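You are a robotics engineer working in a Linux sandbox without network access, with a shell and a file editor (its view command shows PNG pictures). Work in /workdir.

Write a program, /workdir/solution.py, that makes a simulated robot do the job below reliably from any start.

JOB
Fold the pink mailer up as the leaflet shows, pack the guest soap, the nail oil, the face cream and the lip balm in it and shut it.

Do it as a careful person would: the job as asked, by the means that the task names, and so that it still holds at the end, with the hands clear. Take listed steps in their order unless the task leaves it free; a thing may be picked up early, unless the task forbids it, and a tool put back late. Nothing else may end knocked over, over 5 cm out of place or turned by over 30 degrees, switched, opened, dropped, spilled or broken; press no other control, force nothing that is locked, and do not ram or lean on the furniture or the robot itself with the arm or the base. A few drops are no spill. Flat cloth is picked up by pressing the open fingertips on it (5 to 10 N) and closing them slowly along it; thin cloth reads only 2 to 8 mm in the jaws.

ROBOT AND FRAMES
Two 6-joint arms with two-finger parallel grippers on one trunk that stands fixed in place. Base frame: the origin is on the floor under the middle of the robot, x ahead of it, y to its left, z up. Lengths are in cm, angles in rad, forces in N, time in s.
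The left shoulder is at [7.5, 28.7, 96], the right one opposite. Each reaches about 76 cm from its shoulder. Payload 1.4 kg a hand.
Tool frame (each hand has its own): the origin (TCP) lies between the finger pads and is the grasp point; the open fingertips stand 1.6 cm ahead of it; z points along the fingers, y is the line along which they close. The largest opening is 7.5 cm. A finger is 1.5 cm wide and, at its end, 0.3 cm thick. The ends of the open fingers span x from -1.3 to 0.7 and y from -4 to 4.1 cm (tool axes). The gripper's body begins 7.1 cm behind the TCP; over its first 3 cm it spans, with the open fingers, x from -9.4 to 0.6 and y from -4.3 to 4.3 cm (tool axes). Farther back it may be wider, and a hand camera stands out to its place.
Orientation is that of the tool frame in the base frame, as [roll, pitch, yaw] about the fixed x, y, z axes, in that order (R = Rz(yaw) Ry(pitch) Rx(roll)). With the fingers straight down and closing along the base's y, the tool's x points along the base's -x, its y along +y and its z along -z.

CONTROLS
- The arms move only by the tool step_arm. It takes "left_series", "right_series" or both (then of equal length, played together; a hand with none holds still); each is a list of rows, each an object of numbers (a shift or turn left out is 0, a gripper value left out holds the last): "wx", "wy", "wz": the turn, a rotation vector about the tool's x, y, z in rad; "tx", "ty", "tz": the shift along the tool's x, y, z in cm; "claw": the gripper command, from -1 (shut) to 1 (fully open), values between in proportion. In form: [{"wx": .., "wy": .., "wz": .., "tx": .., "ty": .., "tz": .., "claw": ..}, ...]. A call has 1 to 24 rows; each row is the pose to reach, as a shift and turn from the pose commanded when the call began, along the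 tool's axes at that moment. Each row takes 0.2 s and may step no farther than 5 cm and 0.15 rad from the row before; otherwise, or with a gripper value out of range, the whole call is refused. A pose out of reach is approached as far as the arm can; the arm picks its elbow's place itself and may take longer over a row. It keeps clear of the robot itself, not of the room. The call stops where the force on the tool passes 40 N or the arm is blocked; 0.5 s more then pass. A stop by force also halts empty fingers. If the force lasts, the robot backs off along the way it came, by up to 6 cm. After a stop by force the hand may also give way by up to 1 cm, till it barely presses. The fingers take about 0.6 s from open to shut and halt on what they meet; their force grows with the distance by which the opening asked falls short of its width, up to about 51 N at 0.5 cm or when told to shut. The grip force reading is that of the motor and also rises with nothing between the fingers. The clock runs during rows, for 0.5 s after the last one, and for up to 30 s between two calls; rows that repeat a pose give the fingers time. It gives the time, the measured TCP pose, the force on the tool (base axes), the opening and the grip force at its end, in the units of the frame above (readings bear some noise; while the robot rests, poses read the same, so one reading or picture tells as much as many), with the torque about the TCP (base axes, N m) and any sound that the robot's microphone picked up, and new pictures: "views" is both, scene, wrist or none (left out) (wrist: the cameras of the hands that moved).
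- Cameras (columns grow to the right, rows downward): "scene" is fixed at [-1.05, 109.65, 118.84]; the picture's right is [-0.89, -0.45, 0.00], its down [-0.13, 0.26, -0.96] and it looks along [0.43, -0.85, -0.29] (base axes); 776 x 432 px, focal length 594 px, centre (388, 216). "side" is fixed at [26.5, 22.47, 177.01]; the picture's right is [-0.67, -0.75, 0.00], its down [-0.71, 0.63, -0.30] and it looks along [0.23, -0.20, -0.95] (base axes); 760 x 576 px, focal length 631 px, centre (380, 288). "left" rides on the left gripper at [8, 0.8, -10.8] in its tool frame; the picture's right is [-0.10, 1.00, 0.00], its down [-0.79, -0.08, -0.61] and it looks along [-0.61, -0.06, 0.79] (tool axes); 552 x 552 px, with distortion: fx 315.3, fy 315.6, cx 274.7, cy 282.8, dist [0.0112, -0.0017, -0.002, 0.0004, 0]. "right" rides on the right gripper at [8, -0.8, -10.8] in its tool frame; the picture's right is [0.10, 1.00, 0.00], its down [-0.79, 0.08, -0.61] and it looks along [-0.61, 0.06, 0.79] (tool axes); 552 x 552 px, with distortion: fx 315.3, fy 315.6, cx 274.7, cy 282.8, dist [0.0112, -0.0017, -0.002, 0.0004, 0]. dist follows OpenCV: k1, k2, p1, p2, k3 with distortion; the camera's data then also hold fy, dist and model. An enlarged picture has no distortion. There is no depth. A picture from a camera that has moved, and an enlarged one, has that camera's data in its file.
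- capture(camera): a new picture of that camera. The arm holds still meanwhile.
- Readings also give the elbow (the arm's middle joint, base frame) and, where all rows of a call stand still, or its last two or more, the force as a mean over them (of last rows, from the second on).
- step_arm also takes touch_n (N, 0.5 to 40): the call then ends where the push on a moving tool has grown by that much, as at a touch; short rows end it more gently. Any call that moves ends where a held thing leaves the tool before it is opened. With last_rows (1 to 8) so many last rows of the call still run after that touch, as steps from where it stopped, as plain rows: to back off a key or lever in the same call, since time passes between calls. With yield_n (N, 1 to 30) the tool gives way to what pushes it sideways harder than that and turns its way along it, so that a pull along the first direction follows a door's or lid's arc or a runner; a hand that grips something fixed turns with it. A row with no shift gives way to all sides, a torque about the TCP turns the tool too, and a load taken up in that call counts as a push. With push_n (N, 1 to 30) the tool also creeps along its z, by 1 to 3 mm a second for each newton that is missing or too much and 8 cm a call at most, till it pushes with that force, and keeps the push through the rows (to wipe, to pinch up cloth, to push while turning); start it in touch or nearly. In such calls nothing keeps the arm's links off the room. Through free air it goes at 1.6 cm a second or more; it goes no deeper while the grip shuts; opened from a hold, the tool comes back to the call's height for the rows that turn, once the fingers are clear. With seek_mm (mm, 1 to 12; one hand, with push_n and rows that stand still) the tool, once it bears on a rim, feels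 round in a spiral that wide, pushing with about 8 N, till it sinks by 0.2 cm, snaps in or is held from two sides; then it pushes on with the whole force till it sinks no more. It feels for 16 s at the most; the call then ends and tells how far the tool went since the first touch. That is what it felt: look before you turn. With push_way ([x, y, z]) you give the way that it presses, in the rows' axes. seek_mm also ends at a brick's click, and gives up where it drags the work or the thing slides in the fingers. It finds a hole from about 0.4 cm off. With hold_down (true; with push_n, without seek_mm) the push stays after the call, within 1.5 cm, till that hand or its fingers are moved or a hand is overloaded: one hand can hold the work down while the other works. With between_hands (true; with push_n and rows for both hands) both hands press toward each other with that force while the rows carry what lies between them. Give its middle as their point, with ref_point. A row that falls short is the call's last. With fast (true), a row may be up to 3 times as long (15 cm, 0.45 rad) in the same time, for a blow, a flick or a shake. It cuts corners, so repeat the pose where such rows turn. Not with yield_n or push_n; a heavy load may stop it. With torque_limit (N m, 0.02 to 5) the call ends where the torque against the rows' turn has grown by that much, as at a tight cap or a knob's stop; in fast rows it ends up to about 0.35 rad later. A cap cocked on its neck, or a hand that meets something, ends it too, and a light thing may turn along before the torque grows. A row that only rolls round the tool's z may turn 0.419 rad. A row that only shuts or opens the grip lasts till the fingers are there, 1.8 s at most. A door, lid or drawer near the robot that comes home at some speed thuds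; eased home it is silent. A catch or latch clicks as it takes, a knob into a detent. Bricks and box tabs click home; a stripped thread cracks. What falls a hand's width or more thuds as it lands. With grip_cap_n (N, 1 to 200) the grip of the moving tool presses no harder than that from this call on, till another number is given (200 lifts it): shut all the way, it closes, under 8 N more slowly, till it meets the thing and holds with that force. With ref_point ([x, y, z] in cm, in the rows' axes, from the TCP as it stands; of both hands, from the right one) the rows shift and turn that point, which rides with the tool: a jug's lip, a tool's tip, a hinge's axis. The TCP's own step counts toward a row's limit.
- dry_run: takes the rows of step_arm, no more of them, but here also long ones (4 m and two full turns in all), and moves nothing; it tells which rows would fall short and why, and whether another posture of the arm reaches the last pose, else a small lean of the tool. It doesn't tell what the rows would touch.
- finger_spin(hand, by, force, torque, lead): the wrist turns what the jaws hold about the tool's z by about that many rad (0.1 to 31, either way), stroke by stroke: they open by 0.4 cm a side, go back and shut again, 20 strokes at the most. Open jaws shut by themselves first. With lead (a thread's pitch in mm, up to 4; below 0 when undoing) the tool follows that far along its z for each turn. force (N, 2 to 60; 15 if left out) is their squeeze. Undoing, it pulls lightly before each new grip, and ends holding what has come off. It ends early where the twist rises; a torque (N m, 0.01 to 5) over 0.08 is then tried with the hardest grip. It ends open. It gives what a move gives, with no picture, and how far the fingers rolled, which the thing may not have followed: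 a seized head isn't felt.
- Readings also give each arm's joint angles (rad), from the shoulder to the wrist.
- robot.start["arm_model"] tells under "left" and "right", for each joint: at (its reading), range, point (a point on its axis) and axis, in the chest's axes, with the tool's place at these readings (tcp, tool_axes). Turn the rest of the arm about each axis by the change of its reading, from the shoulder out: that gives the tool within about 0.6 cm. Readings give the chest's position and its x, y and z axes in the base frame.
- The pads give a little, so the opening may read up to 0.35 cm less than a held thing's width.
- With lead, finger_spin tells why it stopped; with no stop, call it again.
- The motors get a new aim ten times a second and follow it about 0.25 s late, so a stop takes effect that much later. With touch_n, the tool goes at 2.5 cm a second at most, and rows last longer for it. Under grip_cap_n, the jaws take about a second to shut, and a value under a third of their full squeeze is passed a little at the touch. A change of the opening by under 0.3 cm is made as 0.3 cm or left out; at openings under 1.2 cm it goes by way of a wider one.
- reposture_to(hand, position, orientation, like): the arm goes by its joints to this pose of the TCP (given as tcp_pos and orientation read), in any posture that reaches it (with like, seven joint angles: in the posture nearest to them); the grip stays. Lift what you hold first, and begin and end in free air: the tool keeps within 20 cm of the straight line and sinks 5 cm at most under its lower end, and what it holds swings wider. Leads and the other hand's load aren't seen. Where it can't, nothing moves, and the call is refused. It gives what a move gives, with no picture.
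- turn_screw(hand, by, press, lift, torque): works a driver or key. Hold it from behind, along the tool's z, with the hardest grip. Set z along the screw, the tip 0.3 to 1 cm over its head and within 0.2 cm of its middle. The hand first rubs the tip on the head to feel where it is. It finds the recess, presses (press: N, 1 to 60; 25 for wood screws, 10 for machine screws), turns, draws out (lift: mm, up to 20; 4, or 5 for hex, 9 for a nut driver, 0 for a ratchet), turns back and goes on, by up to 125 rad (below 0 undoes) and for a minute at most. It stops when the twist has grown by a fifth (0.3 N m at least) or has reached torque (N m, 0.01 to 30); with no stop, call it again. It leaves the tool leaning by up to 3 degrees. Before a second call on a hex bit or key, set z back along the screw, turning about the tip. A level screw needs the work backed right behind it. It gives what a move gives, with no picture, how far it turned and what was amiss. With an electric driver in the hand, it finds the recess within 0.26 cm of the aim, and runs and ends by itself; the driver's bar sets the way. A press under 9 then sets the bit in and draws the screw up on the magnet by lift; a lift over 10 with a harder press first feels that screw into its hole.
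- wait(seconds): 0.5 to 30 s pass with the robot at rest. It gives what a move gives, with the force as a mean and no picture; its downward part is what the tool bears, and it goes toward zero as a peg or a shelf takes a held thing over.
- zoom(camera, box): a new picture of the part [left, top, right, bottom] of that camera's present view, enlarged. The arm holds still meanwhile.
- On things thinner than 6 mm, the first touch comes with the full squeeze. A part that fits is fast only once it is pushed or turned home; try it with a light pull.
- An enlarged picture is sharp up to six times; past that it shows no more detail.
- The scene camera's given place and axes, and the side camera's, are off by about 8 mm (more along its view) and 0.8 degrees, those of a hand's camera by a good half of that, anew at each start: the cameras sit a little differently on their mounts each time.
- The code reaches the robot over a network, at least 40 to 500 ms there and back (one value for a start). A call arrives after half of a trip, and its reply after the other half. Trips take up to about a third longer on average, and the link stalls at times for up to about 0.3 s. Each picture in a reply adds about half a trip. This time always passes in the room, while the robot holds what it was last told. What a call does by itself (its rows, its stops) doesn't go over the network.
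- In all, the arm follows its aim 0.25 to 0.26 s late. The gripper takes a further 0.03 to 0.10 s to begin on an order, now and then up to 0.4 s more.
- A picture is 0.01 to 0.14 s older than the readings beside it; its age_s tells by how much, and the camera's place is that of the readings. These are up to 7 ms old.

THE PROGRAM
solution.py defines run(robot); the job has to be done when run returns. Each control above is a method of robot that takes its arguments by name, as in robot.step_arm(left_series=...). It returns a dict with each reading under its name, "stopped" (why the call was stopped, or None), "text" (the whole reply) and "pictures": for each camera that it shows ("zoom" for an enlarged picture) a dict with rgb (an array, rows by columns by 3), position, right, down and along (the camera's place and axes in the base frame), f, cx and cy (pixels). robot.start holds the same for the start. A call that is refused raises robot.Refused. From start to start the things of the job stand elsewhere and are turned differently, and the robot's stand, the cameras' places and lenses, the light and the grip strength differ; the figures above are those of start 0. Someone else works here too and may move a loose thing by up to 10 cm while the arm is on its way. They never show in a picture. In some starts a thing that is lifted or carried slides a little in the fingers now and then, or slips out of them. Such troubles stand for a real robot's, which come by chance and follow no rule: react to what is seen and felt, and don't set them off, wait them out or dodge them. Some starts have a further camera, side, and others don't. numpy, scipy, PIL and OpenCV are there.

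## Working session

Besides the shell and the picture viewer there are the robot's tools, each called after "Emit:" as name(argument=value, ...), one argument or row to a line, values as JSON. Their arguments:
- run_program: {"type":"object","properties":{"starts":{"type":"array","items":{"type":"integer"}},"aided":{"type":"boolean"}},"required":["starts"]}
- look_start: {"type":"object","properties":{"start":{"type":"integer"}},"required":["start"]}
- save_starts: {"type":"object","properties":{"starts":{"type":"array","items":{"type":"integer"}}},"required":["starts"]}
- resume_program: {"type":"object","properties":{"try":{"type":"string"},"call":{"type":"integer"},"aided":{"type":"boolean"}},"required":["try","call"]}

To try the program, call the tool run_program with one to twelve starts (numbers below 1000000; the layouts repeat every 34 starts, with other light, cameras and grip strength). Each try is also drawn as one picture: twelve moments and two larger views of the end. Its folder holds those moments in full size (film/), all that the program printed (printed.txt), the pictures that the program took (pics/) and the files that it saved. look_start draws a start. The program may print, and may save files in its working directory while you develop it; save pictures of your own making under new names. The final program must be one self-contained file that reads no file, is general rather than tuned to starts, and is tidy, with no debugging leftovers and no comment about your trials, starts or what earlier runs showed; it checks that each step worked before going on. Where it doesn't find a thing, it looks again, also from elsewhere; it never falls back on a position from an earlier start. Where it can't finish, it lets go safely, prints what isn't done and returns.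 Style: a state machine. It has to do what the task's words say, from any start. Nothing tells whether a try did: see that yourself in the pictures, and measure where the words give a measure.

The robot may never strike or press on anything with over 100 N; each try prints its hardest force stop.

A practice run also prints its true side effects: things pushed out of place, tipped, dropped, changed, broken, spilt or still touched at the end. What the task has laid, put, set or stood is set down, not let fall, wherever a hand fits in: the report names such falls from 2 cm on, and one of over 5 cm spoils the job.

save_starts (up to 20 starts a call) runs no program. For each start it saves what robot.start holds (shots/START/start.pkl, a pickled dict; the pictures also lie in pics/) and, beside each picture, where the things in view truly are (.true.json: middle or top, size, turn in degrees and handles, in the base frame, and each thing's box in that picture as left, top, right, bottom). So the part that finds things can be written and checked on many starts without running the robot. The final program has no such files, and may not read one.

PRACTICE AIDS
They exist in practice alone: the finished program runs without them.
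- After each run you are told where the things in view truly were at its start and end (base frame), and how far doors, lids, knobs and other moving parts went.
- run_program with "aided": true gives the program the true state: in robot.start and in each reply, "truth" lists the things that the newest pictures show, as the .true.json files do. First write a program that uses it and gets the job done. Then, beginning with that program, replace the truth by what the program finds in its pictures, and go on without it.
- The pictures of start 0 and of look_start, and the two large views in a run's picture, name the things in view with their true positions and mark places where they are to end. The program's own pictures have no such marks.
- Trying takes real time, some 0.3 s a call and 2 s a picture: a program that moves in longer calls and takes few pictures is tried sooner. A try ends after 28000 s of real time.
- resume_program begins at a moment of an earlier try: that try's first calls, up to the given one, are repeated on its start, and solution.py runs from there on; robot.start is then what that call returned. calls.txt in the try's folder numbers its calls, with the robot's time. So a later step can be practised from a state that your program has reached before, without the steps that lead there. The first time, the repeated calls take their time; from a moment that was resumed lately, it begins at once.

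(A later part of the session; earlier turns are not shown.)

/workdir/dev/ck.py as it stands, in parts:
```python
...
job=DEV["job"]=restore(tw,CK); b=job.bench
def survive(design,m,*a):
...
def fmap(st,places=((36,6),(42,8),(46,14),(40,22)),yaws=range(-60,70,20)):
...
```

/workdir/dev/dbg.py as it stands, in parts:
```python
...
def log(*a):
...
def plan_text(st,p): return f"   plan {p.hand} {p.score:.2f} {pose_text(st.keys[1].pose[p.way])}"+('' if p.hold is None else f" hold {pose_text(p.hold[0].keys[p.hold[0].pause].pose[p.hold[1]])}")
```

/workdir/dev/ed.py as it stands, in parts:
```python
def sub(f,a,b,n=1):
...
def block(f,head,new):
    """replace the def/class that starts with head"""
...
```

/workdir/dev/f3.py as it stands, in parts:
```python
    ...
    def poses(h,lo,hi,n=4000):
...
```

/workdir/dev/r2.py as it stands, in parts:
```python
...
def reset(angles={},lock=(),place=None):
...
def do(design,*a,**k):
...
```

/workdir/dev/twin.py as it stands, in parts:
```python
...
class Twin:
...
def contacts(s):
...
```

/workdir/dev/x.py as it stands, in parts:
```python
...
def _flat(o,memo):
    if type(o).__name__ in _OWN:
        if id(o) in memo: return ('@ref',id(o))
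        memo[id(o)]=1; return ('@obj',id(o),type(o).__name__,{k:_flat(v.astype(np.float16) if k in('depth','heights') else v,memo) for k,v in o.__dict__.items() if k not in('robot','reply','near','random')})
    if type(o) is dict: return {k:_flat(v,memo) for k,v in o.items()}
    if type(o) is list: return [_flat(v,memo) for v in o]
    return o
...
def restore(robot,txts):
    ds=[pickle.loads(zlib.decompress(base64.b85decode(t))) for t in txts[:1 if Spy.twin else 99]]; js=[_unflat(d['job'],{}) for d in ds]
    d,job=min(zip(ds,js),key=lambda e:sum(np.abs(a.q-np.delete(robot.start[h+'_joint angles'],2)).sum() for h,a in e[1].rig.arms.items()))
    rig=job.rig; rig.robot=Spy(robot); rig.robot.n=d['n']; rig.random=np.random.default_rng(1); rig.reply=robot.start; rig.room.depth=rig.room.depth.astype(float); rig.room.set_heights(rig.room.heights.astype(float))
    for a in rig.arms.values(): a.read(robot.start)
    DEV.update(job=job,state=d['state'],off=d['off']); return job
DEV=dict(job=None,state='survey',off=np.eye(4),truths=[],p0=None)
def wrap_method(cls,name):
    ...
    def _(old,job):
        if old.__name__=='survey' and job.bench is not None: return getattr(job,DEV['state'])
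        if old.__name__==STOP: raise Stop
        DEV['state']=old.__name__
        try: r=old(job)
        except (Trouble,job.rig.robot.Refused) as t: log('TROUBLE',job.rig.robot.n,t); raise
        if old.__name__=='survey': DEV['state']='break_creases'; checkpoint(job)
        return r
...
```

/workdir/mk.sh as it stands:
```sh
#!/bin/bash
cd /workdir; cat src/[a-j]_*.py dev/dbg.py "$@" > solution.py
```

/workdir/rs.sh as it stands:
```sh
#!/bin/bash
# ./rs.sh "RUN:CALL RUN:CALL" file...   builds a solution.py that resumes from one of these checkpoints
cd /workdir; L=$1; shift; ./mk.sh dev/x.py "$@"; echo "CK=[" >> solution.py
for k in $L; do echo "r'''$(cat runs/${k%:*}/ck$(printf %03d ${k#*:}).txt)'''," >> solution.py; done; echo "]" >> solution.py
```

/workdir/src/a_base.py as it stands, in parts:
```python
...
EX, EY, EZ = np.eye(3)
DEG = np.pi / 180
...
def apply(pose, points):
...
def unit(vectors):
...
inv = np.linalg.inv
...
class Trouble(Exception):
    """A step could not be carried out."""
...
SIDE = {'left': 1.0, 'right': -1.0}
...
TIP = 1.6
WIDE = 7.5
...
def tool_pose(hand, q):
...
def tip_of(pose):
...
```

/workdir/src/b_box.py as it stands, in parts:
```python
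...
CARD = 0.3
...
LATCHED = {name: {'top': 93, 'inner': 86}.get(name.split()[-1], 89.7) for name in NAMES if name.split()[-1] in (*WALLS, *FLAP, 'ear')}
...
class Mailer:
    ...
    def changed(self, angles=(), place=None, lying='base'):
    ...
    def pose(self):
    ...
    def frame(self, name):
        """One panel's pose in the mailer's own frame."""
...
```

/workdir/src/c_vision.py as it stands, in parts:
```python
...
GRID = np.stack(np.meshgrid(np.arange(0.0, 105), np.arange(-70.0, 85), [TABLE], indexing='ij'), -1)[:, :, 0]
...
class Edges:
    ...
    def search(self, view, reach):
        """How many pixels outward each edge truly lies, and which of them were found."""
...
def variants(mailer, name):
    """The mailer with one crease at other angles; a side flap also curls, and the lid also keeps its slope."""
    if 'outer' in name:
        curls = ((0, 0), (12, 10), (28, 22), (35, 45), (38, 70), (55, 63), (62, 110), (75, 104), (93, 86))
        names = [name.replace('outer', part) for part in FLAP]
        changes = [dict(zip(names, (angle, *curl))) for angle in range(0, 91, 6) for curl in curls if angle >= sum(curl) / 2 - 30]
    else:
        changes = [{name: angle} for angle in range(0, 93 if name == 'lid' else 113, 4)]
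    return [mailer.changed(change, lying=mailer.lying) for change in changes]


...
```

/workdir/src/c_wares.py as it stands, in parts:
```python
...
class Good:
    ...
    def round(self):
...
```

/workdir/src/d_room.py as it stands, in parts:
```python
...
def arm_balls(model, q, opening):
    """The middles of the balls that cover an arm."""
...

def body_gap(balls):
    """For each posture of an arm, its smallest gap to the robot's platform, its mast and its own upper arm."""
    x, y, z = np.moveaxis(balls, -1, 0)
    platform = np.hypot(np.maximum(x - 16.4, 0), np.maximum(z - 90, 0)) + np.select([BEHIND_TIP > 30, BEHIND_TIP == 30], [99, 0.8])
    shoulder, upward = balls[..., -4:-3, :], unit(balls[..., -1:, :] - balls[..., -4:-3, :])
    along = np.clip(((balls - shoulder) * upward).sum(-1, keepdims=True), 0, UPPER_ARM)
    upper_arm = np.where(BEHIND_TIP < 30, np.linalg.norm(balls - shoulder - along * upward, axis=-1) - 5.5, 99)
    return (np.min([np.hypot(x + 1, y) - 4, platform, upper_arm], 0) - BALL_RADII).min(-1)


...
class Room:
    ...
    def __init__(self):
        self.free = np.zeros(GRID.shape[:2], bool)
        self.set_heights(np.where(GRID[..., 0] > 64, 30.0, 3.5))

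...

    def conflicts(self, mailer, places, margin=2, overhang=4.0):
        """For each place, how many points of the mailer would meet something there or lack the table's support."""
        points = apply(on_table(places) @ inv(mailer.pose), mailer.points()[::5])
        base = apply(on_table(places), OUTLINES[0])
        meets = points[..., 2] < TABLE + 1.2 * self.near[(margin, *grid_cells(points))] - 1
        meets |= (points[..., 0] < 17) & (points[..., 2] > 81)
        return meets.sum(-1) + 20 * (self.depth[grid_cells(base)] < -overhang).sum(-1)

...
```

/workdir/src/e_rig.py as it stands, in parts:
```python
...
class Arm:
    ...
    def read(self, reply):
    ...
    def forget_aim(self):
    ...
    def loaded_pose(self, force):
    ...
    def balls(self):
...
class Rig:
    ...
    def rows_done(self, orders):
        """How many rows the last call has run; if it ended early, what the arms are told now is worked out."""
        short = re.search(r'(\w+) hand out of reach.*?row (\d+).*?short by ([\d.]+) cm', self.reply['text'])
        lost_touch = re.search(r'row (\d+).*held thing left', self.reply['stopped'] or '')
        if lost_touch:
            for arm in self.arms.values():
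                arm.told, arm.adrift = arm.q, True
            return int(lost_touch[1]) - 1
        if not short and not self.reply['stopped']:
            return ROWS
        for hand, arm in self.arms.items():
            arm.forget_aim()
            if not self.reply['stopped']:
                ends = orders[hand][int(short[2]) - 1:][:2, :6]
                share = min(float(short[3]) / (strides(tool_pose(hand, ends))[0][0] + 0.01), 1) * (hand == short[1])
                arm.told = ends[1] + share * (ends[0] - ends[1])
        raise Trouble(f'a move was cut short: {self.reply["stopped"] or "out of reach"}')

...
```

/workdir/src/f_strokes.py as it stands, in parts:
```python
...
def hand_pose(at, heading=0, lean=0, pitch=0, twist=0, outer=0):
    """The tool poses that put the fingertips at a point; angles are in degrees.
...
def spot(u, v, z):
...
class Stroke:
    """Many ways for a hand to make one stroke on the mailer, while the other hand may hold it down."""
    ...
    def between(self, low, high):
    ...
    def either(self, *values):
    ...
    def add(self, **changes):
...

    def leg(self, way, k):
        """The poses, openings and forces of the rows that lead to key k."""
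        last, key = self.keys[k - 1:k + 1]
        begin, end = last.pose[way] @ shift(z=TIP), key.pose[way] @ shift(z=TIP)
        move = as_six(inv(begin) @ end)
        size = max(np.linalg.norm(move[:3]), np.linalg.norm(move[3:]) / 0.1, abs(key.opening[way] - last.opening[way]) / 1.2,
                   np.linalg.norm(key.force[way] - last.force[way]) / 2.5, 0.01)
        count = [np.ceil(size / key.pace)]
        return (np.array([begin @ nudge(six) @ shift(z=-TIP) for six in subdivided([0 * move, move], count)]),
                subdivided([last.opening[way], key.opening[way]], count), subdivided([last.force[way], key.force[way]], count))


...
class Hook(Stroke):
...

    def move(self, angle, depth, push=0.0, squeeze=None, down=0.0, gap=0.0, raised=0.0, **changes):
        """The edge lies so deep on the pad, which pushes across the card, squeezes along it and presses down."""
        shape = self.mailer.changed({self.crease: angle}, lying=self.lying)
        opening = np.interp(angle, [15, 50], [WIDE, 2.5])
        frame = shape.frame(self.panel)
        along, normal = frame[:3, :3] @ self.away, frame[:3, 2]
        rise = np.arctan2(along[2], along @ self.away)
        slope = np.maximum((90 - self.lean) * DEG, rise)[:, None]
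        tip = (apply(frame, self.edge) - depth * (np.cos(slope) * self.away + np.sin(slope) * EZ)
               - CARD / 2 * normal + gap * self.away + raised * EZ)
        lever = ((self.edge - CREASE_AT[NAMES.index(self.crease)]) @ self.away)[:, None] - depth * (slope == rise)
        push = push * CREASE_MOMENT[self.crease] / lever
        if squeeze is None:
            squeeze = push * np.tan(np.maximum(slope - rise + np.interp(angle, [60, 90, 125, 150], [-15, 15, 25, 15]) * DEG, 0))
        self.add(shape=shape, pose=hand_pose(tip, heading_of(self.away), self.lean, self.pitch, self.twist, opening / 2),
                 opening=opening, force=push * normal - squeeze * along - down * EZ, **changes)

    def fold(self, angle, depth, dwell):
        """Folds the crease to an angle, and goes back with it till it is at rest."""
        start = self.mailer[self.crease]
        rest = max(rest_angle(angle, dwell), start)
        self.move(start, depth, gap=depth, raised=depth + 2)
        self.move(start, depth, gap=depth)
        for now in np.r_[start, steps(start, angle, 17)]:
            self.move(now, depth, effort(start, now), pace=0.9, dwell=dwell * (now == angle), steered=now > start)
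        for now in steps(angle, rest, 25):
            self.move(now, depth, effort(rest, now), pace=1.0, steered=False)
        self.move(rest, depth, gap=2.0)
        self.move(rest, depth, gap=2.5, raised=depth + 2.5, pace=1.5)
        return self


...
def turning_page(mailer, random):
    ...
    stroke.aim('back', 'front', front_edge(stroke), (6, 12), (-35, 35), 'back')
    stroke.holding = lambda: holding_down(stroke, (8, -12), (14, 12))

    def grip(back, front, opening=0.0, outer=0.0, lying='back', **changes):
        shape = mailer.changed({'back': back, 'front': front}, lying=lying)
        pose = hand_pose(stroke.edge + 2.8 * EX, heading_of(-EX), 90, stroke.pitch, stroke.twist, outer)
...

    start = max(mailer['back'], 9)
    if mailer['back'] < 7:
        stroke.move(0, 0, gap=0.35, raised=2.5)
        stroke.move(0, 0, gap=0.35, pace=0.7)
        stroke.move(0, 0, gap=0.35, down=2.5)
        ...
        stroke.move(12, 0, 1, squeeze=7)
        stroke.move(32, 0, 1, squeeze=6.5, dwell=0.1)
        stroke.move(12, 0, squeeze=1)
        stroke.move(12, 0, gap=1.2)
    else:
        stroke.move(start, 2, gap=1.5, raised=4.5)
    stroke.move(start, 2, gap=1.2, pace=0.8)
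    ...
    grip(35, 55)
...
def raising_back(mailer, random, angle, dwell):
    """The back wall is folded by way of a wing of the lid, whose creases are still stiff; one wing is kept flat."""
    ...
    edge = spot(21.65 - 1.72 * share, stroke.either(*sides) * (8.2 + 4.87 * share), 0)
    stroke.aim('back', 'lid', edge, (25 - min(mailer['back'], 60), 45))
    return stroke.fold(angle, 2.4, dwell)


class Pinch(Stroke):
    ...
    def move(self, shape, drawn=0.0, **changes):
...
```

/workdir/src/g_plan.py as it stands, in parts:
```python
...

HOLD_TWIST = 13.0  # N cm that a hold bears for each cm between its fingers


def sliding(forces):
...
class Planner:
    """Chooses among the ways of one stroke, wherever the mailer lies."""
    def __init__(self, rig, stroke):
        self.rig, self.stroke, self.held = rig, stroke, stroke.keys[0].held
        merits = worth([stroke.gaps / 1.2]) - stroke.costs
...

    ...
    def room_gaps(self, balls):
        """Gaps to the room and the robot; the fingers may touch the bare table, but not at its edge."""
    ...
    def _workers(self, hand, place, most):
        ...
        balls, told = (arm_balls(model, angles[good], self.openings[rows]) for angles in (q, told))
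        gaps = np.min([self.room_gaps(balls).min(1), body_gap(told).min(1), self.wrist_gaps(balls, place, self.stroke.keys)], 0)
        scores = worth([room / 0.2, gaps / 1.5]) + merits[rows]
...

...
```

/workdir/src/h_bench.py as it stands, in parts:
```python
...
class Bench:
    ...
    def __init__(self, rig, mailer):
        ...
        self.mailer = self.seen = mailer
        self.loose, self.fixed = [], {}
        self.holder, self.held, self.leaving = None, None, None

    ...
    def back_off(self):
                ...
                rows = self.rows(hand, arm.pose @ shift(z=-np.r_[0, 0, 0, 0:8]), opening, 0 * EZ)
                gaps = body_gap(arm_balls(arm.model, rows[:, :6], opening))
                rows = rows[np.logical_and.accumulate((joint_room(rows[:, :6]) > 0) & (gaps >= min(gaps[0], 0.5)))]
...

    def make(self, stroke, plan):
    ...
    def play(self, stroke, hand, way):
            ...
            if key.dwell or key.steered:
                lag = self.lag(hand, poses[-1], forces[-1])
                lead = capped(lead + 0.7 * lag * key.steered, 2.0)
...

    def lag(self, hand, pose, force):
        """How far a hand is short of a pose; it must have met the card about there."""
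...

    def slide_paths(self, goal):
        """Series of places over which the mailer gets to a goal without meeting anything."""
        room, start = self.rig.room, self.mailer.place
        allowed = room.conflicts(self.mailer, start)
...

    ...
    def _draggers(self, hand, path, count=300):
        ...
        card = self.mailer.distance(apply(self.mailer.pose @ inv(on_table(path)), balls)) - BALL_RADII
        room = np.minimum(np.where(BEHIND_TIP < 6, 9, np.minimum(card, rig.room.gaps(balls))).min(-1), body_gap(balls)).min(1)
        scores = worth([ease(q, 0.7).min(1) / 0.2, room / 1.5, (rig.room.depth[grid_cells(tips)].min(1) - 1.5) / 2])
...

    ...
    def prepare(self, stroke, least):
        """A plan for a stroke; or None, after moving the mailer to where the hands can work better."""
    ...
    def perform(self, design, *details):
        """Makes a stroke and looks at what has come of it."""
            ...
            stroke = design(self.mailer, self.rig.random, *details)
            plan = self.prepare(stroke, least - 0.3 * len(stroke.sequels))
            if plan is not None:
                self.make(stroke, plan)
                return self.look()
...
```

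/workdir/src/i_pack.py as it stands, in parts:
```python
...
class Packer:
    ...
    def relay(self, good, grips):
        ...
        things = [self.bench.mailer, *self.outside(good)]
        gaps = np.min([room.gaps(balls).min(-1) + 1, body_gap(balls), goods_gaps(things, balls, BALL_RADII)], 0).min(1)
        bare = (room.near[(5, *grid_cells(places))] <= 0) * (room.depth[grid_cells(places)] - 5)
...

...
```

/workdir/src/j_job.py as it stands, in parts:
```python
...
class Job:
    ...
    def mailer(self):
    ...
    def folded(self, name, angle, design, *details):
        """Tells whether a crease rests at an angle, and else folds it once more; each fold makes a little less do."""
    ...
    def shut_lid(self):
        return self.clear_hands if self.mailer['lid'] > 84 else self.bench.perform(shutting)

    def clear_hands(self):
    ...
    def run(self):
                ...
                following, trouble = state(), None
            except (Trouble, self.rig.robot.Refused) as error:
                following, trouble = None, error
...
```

```bash
cd /workdir && python - <<'E'
exec(open('dev/ed.py').read())
import re
# body gap as a method of the room, with a margin that can grow
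s=open('src/d_room.py').read()
m=re.search(r'def body_gap\(balls\):.*?\n\n\n',s,re.S); body=m[0]; s=s.replace(body,'')
meth=''.join('    '+l if l.strip() else l for l in body.rstrip('\n').replace('body_gap(balls)','body_gap(self, balls)').replace('x - 16.4','x - self.body_front').splitlines(True))
s=s.replace('    def conflicts(',meth+'\n\n    def conflicts(').replace("        self.free = np.zeros(GRID.shape[:2], bool)\n","        self.body_front = 16.6\n        self.free = np.zeros(GRID.shape[:2], bool)\n")
open('src/d_room.py','w').write(s)
sub('e',' body_gap(balls)',' self.room.body_gap(balls)')
sub('g','        self.rig, self.stroke, self.held = rig, stroke, stroke.keys[0].held','        self.rig, self.room, self.stroke, self.held = rig, rig.room, stroke, stroke.keys[0].held')
sub('g','body_gap(','self.room.body_gap(',0); sub('g','self.rig.room','self.room',0)
sub('h','gaps = body_gap(','gaps = self.rig.room.body_gap('); sub('h',', body_gap(balls)',', rig.room.body_gap(balls)')
sub('i','.min(-1), body_gap(balls))','.min(-1), self.rig.room.body_gap(balls))'); sub('i','+ 1, body_gap(balls)','+ 1, room.body_gap(balls)')
sub('e','''        for hand, arm in self.arms.items():
            arm.forget_aim()
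''','''        if "robot's body" in self.reply['text']:
            self.room.body_front = min(self.room.body_front + 0.5, 18.6)
        for hand, arm in self.arms.items():
            arm.forget_aim()
''')
# holder: bounded give
sub('g','''        margins = [room / 0.2, self.room_gaps(balls) / 1.5, gaps / 2.0, (self.room.body_gap(arm_balls(model, told, openings)) - 0.5) / 2.5]
''','''        pressed = arm_balls(model, told, openings)
        give = np.linalg.norm(pressed[:, 0] - balls[:, 0], axis=1)
        margins = [room / 0.2, self.room_gaps(balls) / 1.5, gaps / 2.0, (self.room.body_gap(pressed) - 0.5) / 2.5, (MOST_GIVE - give) / 4]
''')
sub('g','''between its fingers
''','''between its fingers
MOST_GIVE = 21.5  # an arm that is told to go farther than this beyond what it presses on counts as blocked
''')
# page
sub('f','''        stroke.move(32, 0, 1, squeeze=6.5, dwell=0.1)
        stroke.move(12, 0, squeeze=1)
        stroke.move(12, 0, gap=1.2)
''','''        stroke.move(28, 0, 1, squeeze=6.5, dwell=0.1)
        stroke.move(44, 0, 1, squeeze=5, dwell=1.5)
        stroke.move(28, 0, squeeze=2.5)
        stroke.move(14, 0, squeeze=1)
        stroke.move(14, 0, gap=1.2)
''')
sub('f',"start = max(mailer['back'], 9)","start = max(mailer['back'], 8.5)")
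# hook
sub('f',"opening = np.interp(angle, [15, 50], [WIDE, 2.5])","opening = np.interp(angle - 20 * (self.panel == 'lid'), [15, 50], [WIDE, 2.5])")
sub('f','''        self.move(start, depth, gap=depth, raised=depth + 2)
        self.move(start, depth, gap=depth)
''','''        self.move(start, depth, gap=1.3, raised=depth + 2)
        self.move(start, depth, gap=1.3)
''')
# lid
s=open('src/f_strokes.py').read()
s+='''

def pressing_lid(mailer, random):
    """Both fingertips press the lid down near its front edge."""
    stroke = Stroke(mailer, random, 600, held=False, touched=('lid', 'tuck'), behind=6, opening=4.0, pace=0.7)
    v, heading, pitch = stroke.between(-2, 2), stroke.either(0, 180) + stroke.between(-45, 45), stroke.between(-40, 30)
    for height, force, dwell in ((5, 0, 0), (0, 2, 0), (0, 12, 8), (0, 0, 0), (5, 0, 0)):
        stroke.add(pose=hand_pose(spot(-2.4, v, 6 + height), heading, 0, pitch), force=-force * EZ, dwell=dwell,
                   shape=mailer.changed({'lid': 91, 'tuck': 89}) if stroke.keys else mailer)
    return stroke
'''
open('src/f_strokes.py','w').write(s)
sub('j','''        return self.clear_hands if self.mailer['lid'] > 84 else self.bench.perform(shutting)
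''','''        if self.mailer['lid'] < 72:
            return self.bench.perform(shutting)
        return self.folded('lid', 85, pressing_lid) and self.clear_hands
''')
sub('/workdir/src/c_vision.py',"a side flap also curls, and the lid also keeps its slope.","a side flap also curls.")
# variety in retries
sub('f','''    def leg(self, way, k):''','''    def attitudes(self):
        return self.keys[len(self.keys) // 2].pose[:, :3, :3]

    def shun(self, attempts):
        """Ways count for less the more often a hand has been tried in much the same attitude."""
        for hand in SIDE:
            alike = sum(np.exp(-2.5 * ((self.attitudes() - attitude)**2).sum((1, 2))) for used, attitude in attempts if used == hand)
            self.suits[hand] = self.suits[hand] - 0.4 * np.maximum(alike - 1, 0)

    def leg(self, way, k):''')
sub('h','''            plan = self.prepare(stroke, least - 0.3 * len(stroke.sequels))
            if plan is not None:
''','''            stroke.shun(self.attempts[design, details])
            plan = self.prepare(stroke, least - 0.3 * len(stroke.sequels))
            if plan is not None:
                self.attempts[design, details].append((plan.hand, stroke.attitudes()[plan.way]))
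''')
sub('h','''        self.loose, self.fixed = [], {}
''','''        self.loose, self.fixed, self.attempts = [], {}, collections.defaultdict(list)
''')
s=open('dev/x.py').read()
s=s.replace("if k not in('robot','reply','near','random')","if k not in('robot','reply','near','random','attempts')").replace("    for a in rig.arms.values(): a.read(robot.start)\n","    for a in rig.arms.values(): a.read(robot.start)\n    job.bench.attempts=collections.defaultdict(list); rig.room.__dict__.setdefault('body_front',16.6)\n")
open('dev/x.py','w').write(s)
E
sed -n '/def body_gap/,/def conflicts/p' src/d_room.py
./rs.sh 055_start12:110; cat > /tmp/a.py <<'E'
LAYOUT=12; exec(open('/workdir/dev/r2.py').read())
for a in (37,52,72):
    reset({'back':a}); do(raising_back,143,3)
for pl in ((42,9,88),(37,7,34),(43,6.6,-17)):
    reset({'back':0,'front':0},place=np.array(pl)*[1,1,DEG]); do(turning_page)
E
timeout 570 python /tmp/a.py 2>&1 | cut -c1-200 | head -30
```

```text
    def body_gap(self, balls):
        """For each posture of an arm, its smallest gap to the robot's platform, its mast and its own upper arm."""
        x, y, z = np.moveaxis(balls, -1, 0)
        platform = np.hypot(np.maximum(x - self.body_front, 0), np.maximum(z - 90, 0)) + np.select([BEHIND_TIP > 30, BEHIND_TIP == 30], [99, 0.8])
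        shoulder, upward = balls[..., -4:-3, :], unit(balls[..., -1:, :] - balls[..., -4:-3, :])
        along = np.clip(((balls - shoulder) * upward).sum(-1, keepdims=True), 0, UPPER_ARM)
        upper_arm = np.where(BEHIND_TIP < 30, np.linalg.norm(balls - shoulder - along * upward, axis=-1) - 5.5, 99)
        return (np.min([np.hypot(x + 1, y) - 4, platform, upper_arm], 0) - BALL_RADII).min(-1)

    def conflicts(self, mailer, places, margin=2, overhang=4.0):
  32.4 raising_back (143, 3) r-0.48 (43.62 6.65 -18.3) tilt 0 front=78 back=69
   T the right hand has lost the card
  53.2 raising_back (143, 3) r-0.38 (43.73 6.60 -18.0) tilt 0 front=78 back=45
   T the left hand has lost the card
  76.5 raising_back (143, 3) l-0.11 (43.77 6.61 -17.8) tilt 0 front=78 back=83
 135.5 turning_page () r-0.33 (41.90 9.27 87.6) tilt 0 front=63 back=36
 199.6 turning_page () r-0.72 (37.17 7.09 34.9) tilt 0 front=63 back=37
 258.2 turning_page () l-0.25 (43.18 6.53 -17.4) tilt 0 front=62 back=37
```

```bash
cd /workdir && cat > /tmp/a.py <<'E'
LAYOUT=12; exec(open('/workdir/dev/r2.py').read())
import sys
tick=Twin.tick; nxt=[0]
def t(s):
    tick(s)
    if s.d.time>=nxt[0] and p:
        h=p.hand; nxt[0]=s.d.time+.5; m=s.mailer(); q=s.d.qpos[s.qa[h]:][:8]; T=inv(m.pose)@tool_pose(h,q[:6]); j=q[6:].sum()*100
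        tips=apply(T,np.array([[0,-j/2,TIP],[0,j/2,TIP]])); c=[re.sub(r"[ ']+",' ',l) for l in s.contacts().split('\n') if h+'f' in l]
        if c: print(f'{s.d.time:.1f} {m["back"]:.0f} {m["lid"]:.0f}',np.round(tips[:,::2],1).tolist(),np.round(apply(m.frame('lid'),st.edge[None,p.way])[0],1),*c)
Twin.tick=t
for a in (52,72):
    p=None; reset({'back':a})
    st=raising_back(b.mailer,b.rig.random,143,2); P=Planner(b.rig,st); p=P.plan(b.mailer.place); print(plan_text(st,p),'lean %.0f pitch %.0f'%(st.lean[p.way],st.pitch[p.way]),b.mailer['back'])
    try: b.make(st,p)
    except Trouble as t: print(t)
E
timeout 500 python /tmp/a.py 2>&1 | cut -c1-200 | head -40
```

```text
   plan right -0.41 [15.2,-10.9,8.4] up[-3,-6,8] cam[2,-8,-5] hold [-0.1,18.0,0.5] up[-3,3,9] cam[6,-7,4] lean -22 pitch 35 48.33909834990422
11.8 47 0 [[16.6, 10.0], [11.9, 8.0]] [ 16.  -10.9  11.1]  ( rightf-1 , right wing ) F[-0.6 0.5 -0.3] at[ 16.2 -10.5 11.1]
12.3 53 1 [[15.2, 11.5], [11.7, 10.0]] [ 14.7 -10.9  12.2]  ( rightf-1 , right wing ) F[-0.7 0.5 -0.4] at[ 14.9 -10.5 12.2]
12.8 58 2 [[13.8, 12.5], [10.8, 11.1]] [ 13.4 -10.9  13. ]  ( rightf-1 , right wing ) F[-1.1 0.7 -1.1] at[ 13.6 -10.5 13.1]
13.3 59 2 [[13.5, 12.7], [10.6, 11.4]] [ 13.  -10.9  13.2]  ( rightf-1 , right wing ) F[-1.4 0.8 -1.6] at[ 13.2 -10.5 13.3]
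13.8 66 4 [[11.7, 13.5], [9.3, 12.4]] [ 11.3 -10.9  14.1]  ( rightf-1 , right wing ) F[-1.7 1.6 -2.7] at[ 11.4 -10.5 14.2]
14.3 71 6 [[10.1, 14.1], [7.8, 13.0]] [  9.7 -10.9  14.6]  ( rightf-1 , right wing ) F[-1.6 2. -3.4] at[ 9.8 -10.5 14.7]
14.8 72 6 [[9.8, 14.1], [7.5, 13.1]] [  9.3 -10.9  14.7]  ( rightf-1 , right wing ) F[-1.7 2.3 -4. ] at[ 9.5 -10.5 14.8]
15.3 84 11 [[6.5, 13.0], [4.2, 12.0]] [  5.5 -10.9  15.1]  ( rightf-1 , right wing ) F[-2.8 1.8 -7.7] at[ 5.5 -10.2 15.3]
15.8 97 10 [[3.4, 11.7], [1.1, 10.8]] [  2.2 -10.9  14.7]  ( rightf-1 , right wing ) F[-0.7 0.1 -1.1] at[ 2.2 -10.2 14.9]
the right hand has lost the card
   plan left -0.13 [12.0,10.6,11.8] up[-5,0,8] cam[0,-10,0] hold [-2.1,-15.1,0.5] up[2,-3,9] cam[-5,8,4] lean -33 pitch -2 72.01416556013395
31.2 71 -1 [[13.8, 15.7], [11.7, 14.3]] [10.8 10.6 14.4]  ( leftf1 , left wing ) F[-0.4 0.4 -1.7] at[11. 10. 14.5]
31.7 67 -2 [[14.8, 15.4], [12.8, 13.8]] [11.9 10.6 14. ]  ( leftf1 , left wing ) F[-1.5 0. -3.3] at[12.1 10. 14.1]
32.2 73 -2 [[13.2, 16.0], [11.2, 14.5]] [10.3 10.6 14.6]  ( leftf1 , left wing ) F[-1.3 -0. -3.8] at[10.5 10. 14.7]
32.7 80 -1 [[11.4, 16.5], [9.4, 14.9]] [ 8.5 10.6 15. ]  ( leftf1 , left wing ) F[-1.1 -0.1 -4.5] at[ 8.7 10. 15.2]
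33.2 84 -0 [[10.3, 16.7], [8.3, 15.1]] [ 7.4 10.6 15.2]  ( leftf1 , left wing ) F[-0.8 -0.2 -4.8] at[ 7.6 10. 15.4]
the left hand has lost the card
```

```bash
cd /workdir && python - <<'E'
exec(open('dev/ed.py').read())
sub('f',"gap=0.0, raised=0.0, **changes):","gap=0.0, **changes):")
sub('f',''' - depth * (np.cos(slope) * self.away + np.sin(slope) * EZ)
               - CARD / 2 * normal + gap * self.away + raised * EZ)''',''' - depth * (np.cos(slope) * self.away + np.sin(slope) * EZ)
               - CARD / 2 * normal + gap * self.away)''')
sub('f',"self.move(start, depth, gap=1.3, raised=depth + 2)","self.move(start, -2, gap=1.3)")
sub('f',"self.move(rest, depth, gap=2.5, raised=depth + 2.5, pace=1.5)","self.move(rest, -2.5, gap=2.2, pace=1.5)")
sub('f',"stroke.move(0, 0, gap=0.35, raised=2.5)","stroke.move(0, -2.5, gap=0.35)")
sub('f',"stroke.move(start, 2, gap=1.5, raised=4.5)","stroke.move(start, -2.5, gap=1.2)")
sub('f',"(25 - min(mailer['back'], 60), 45)","(25 - min(mailer['back'], 40), 45)")
sub('h',"lag = self.lag(hand, poses[-1], forces[-1])","lag = self.lag(hand, poses[-1], forces[-1], lead)")
block('h','def lag(','''    def lag(self, hand, pose, force, lead):
        """How far a hand that is led on is short of a pose; it must have met the card about there."""
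        lag = tip_of(pose) - tip_of(self.rig.arms[hand].loaded_pose(force))
        if np.linalg.norm([lag, lag + lead], axis=1).min() > 2.5 or (np.array([lag, lag + lead]) @ unit(force)).max() < -1.6:
            raise Trouble(f'the {hand} hand has lost the card')
        return lag''')
E
./rs.sh 055_start12:110; cat > /tmp/a.py <<'E'
LAYOUT=12; exec(open('/workdir/dev/r2.py').read())
for a in (37,52,72):
    reset({'back':a}); do(raising_back,143,3)
for a in (50,62,73):
    reset({'back':36,'front':a}); do(raising_front,143,3)
reset({'back':0,'front':0}); do(turning_page)
reset({'back':20,'front':0}); do(turning_page)
reset(LATCHED|{'lid':84,'tuck':95,'left wing':90,'right wing':90},LATCHED); b.mailer=b.mailer.changed({'lid':81}); st=survive(pressing_lid,b.mailer); fmap(st)
E
timeout 570 python /tmp/a.py 2>&1 | cut -c1-200 | head -30
```

```text
  32.2 raising_back (143, 3) r-0.49 (43.54 6.68 -18.5) tilt 0 front=78 back=69
  62.2 raising_back (143, 3) r-0.38 (43.64 6.61 -18.3) tilt 0 front=78 back=69
  90.3 raising_back (143, 3) r-0.34 (43.80 6.61 -17.7) tilt 0 front=78 back=73
 121.5 raising_front (143, 3) l-0.24 (43.78 6.60 -17.9) tilt 0 front=75 back=31
 146.8 raising_front (143, 3) l-0.07 (43.78 6.60 -17.9) tilt 0 front=74 back=31
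 172.5 raising_front (143, 3) l-0.05 (43.78 6.60 -17.9) tilt 0 front=77 back=31
 228.5 turning_page () l-0.18 (44.00 6.64 -17.9) tilt 0 front=61 back=36
 273.9 turning_page () l-0.14 (43.91 6.50 -18.9) tilt 0 front=62 back=37
pressing_lid [600, 600, 600, 600, 600] best gap 5.82
           -60   -40   -20     0    20    40    60
 36   6  l-0.00 l-0.00 l-0.00 l-0.00 l-0.00 l-0.00 l-0.00
 42   8  l-0.00 l-0.00 l-0.00 l-0.00 l-0.00 l-0.00 l-0.00
 46  14  l-0.00 l-0.00 l-0.00 l-0.00 l-0.00 l-0.00 l-0.00
 40  22  l-0.00 l-0.00 l-0.00 l-0.00 l-0.00 l-0.00 l-0.00
```

```bash
cd /workdir && python - <<'E'
exec(open('dev/ed.py').read())
sub('j',"except (Trouble, self.rig.robot.Refused) as error:","except (Trouble, self.rig.robot.Refused, ValueError, IndexError) as error:")
s=open('dev/x.py').read()
s=s.replace("        if old.__name__=='survey': DEV['state']='break_creases'","        except (ValueError,IndexError): log('TROUBLE',job.rig.robot.n,'EXC'); log(traceback.format_exc()); raise\n        if old.__name__=='survey': DEV['state']='break_creases'")
open('dev/x.py','w').write(s)
E
./mk.sh dev/x.py; python -c "import solution"; cp -r src /tmp/src_057
```

```text
(no output)
```

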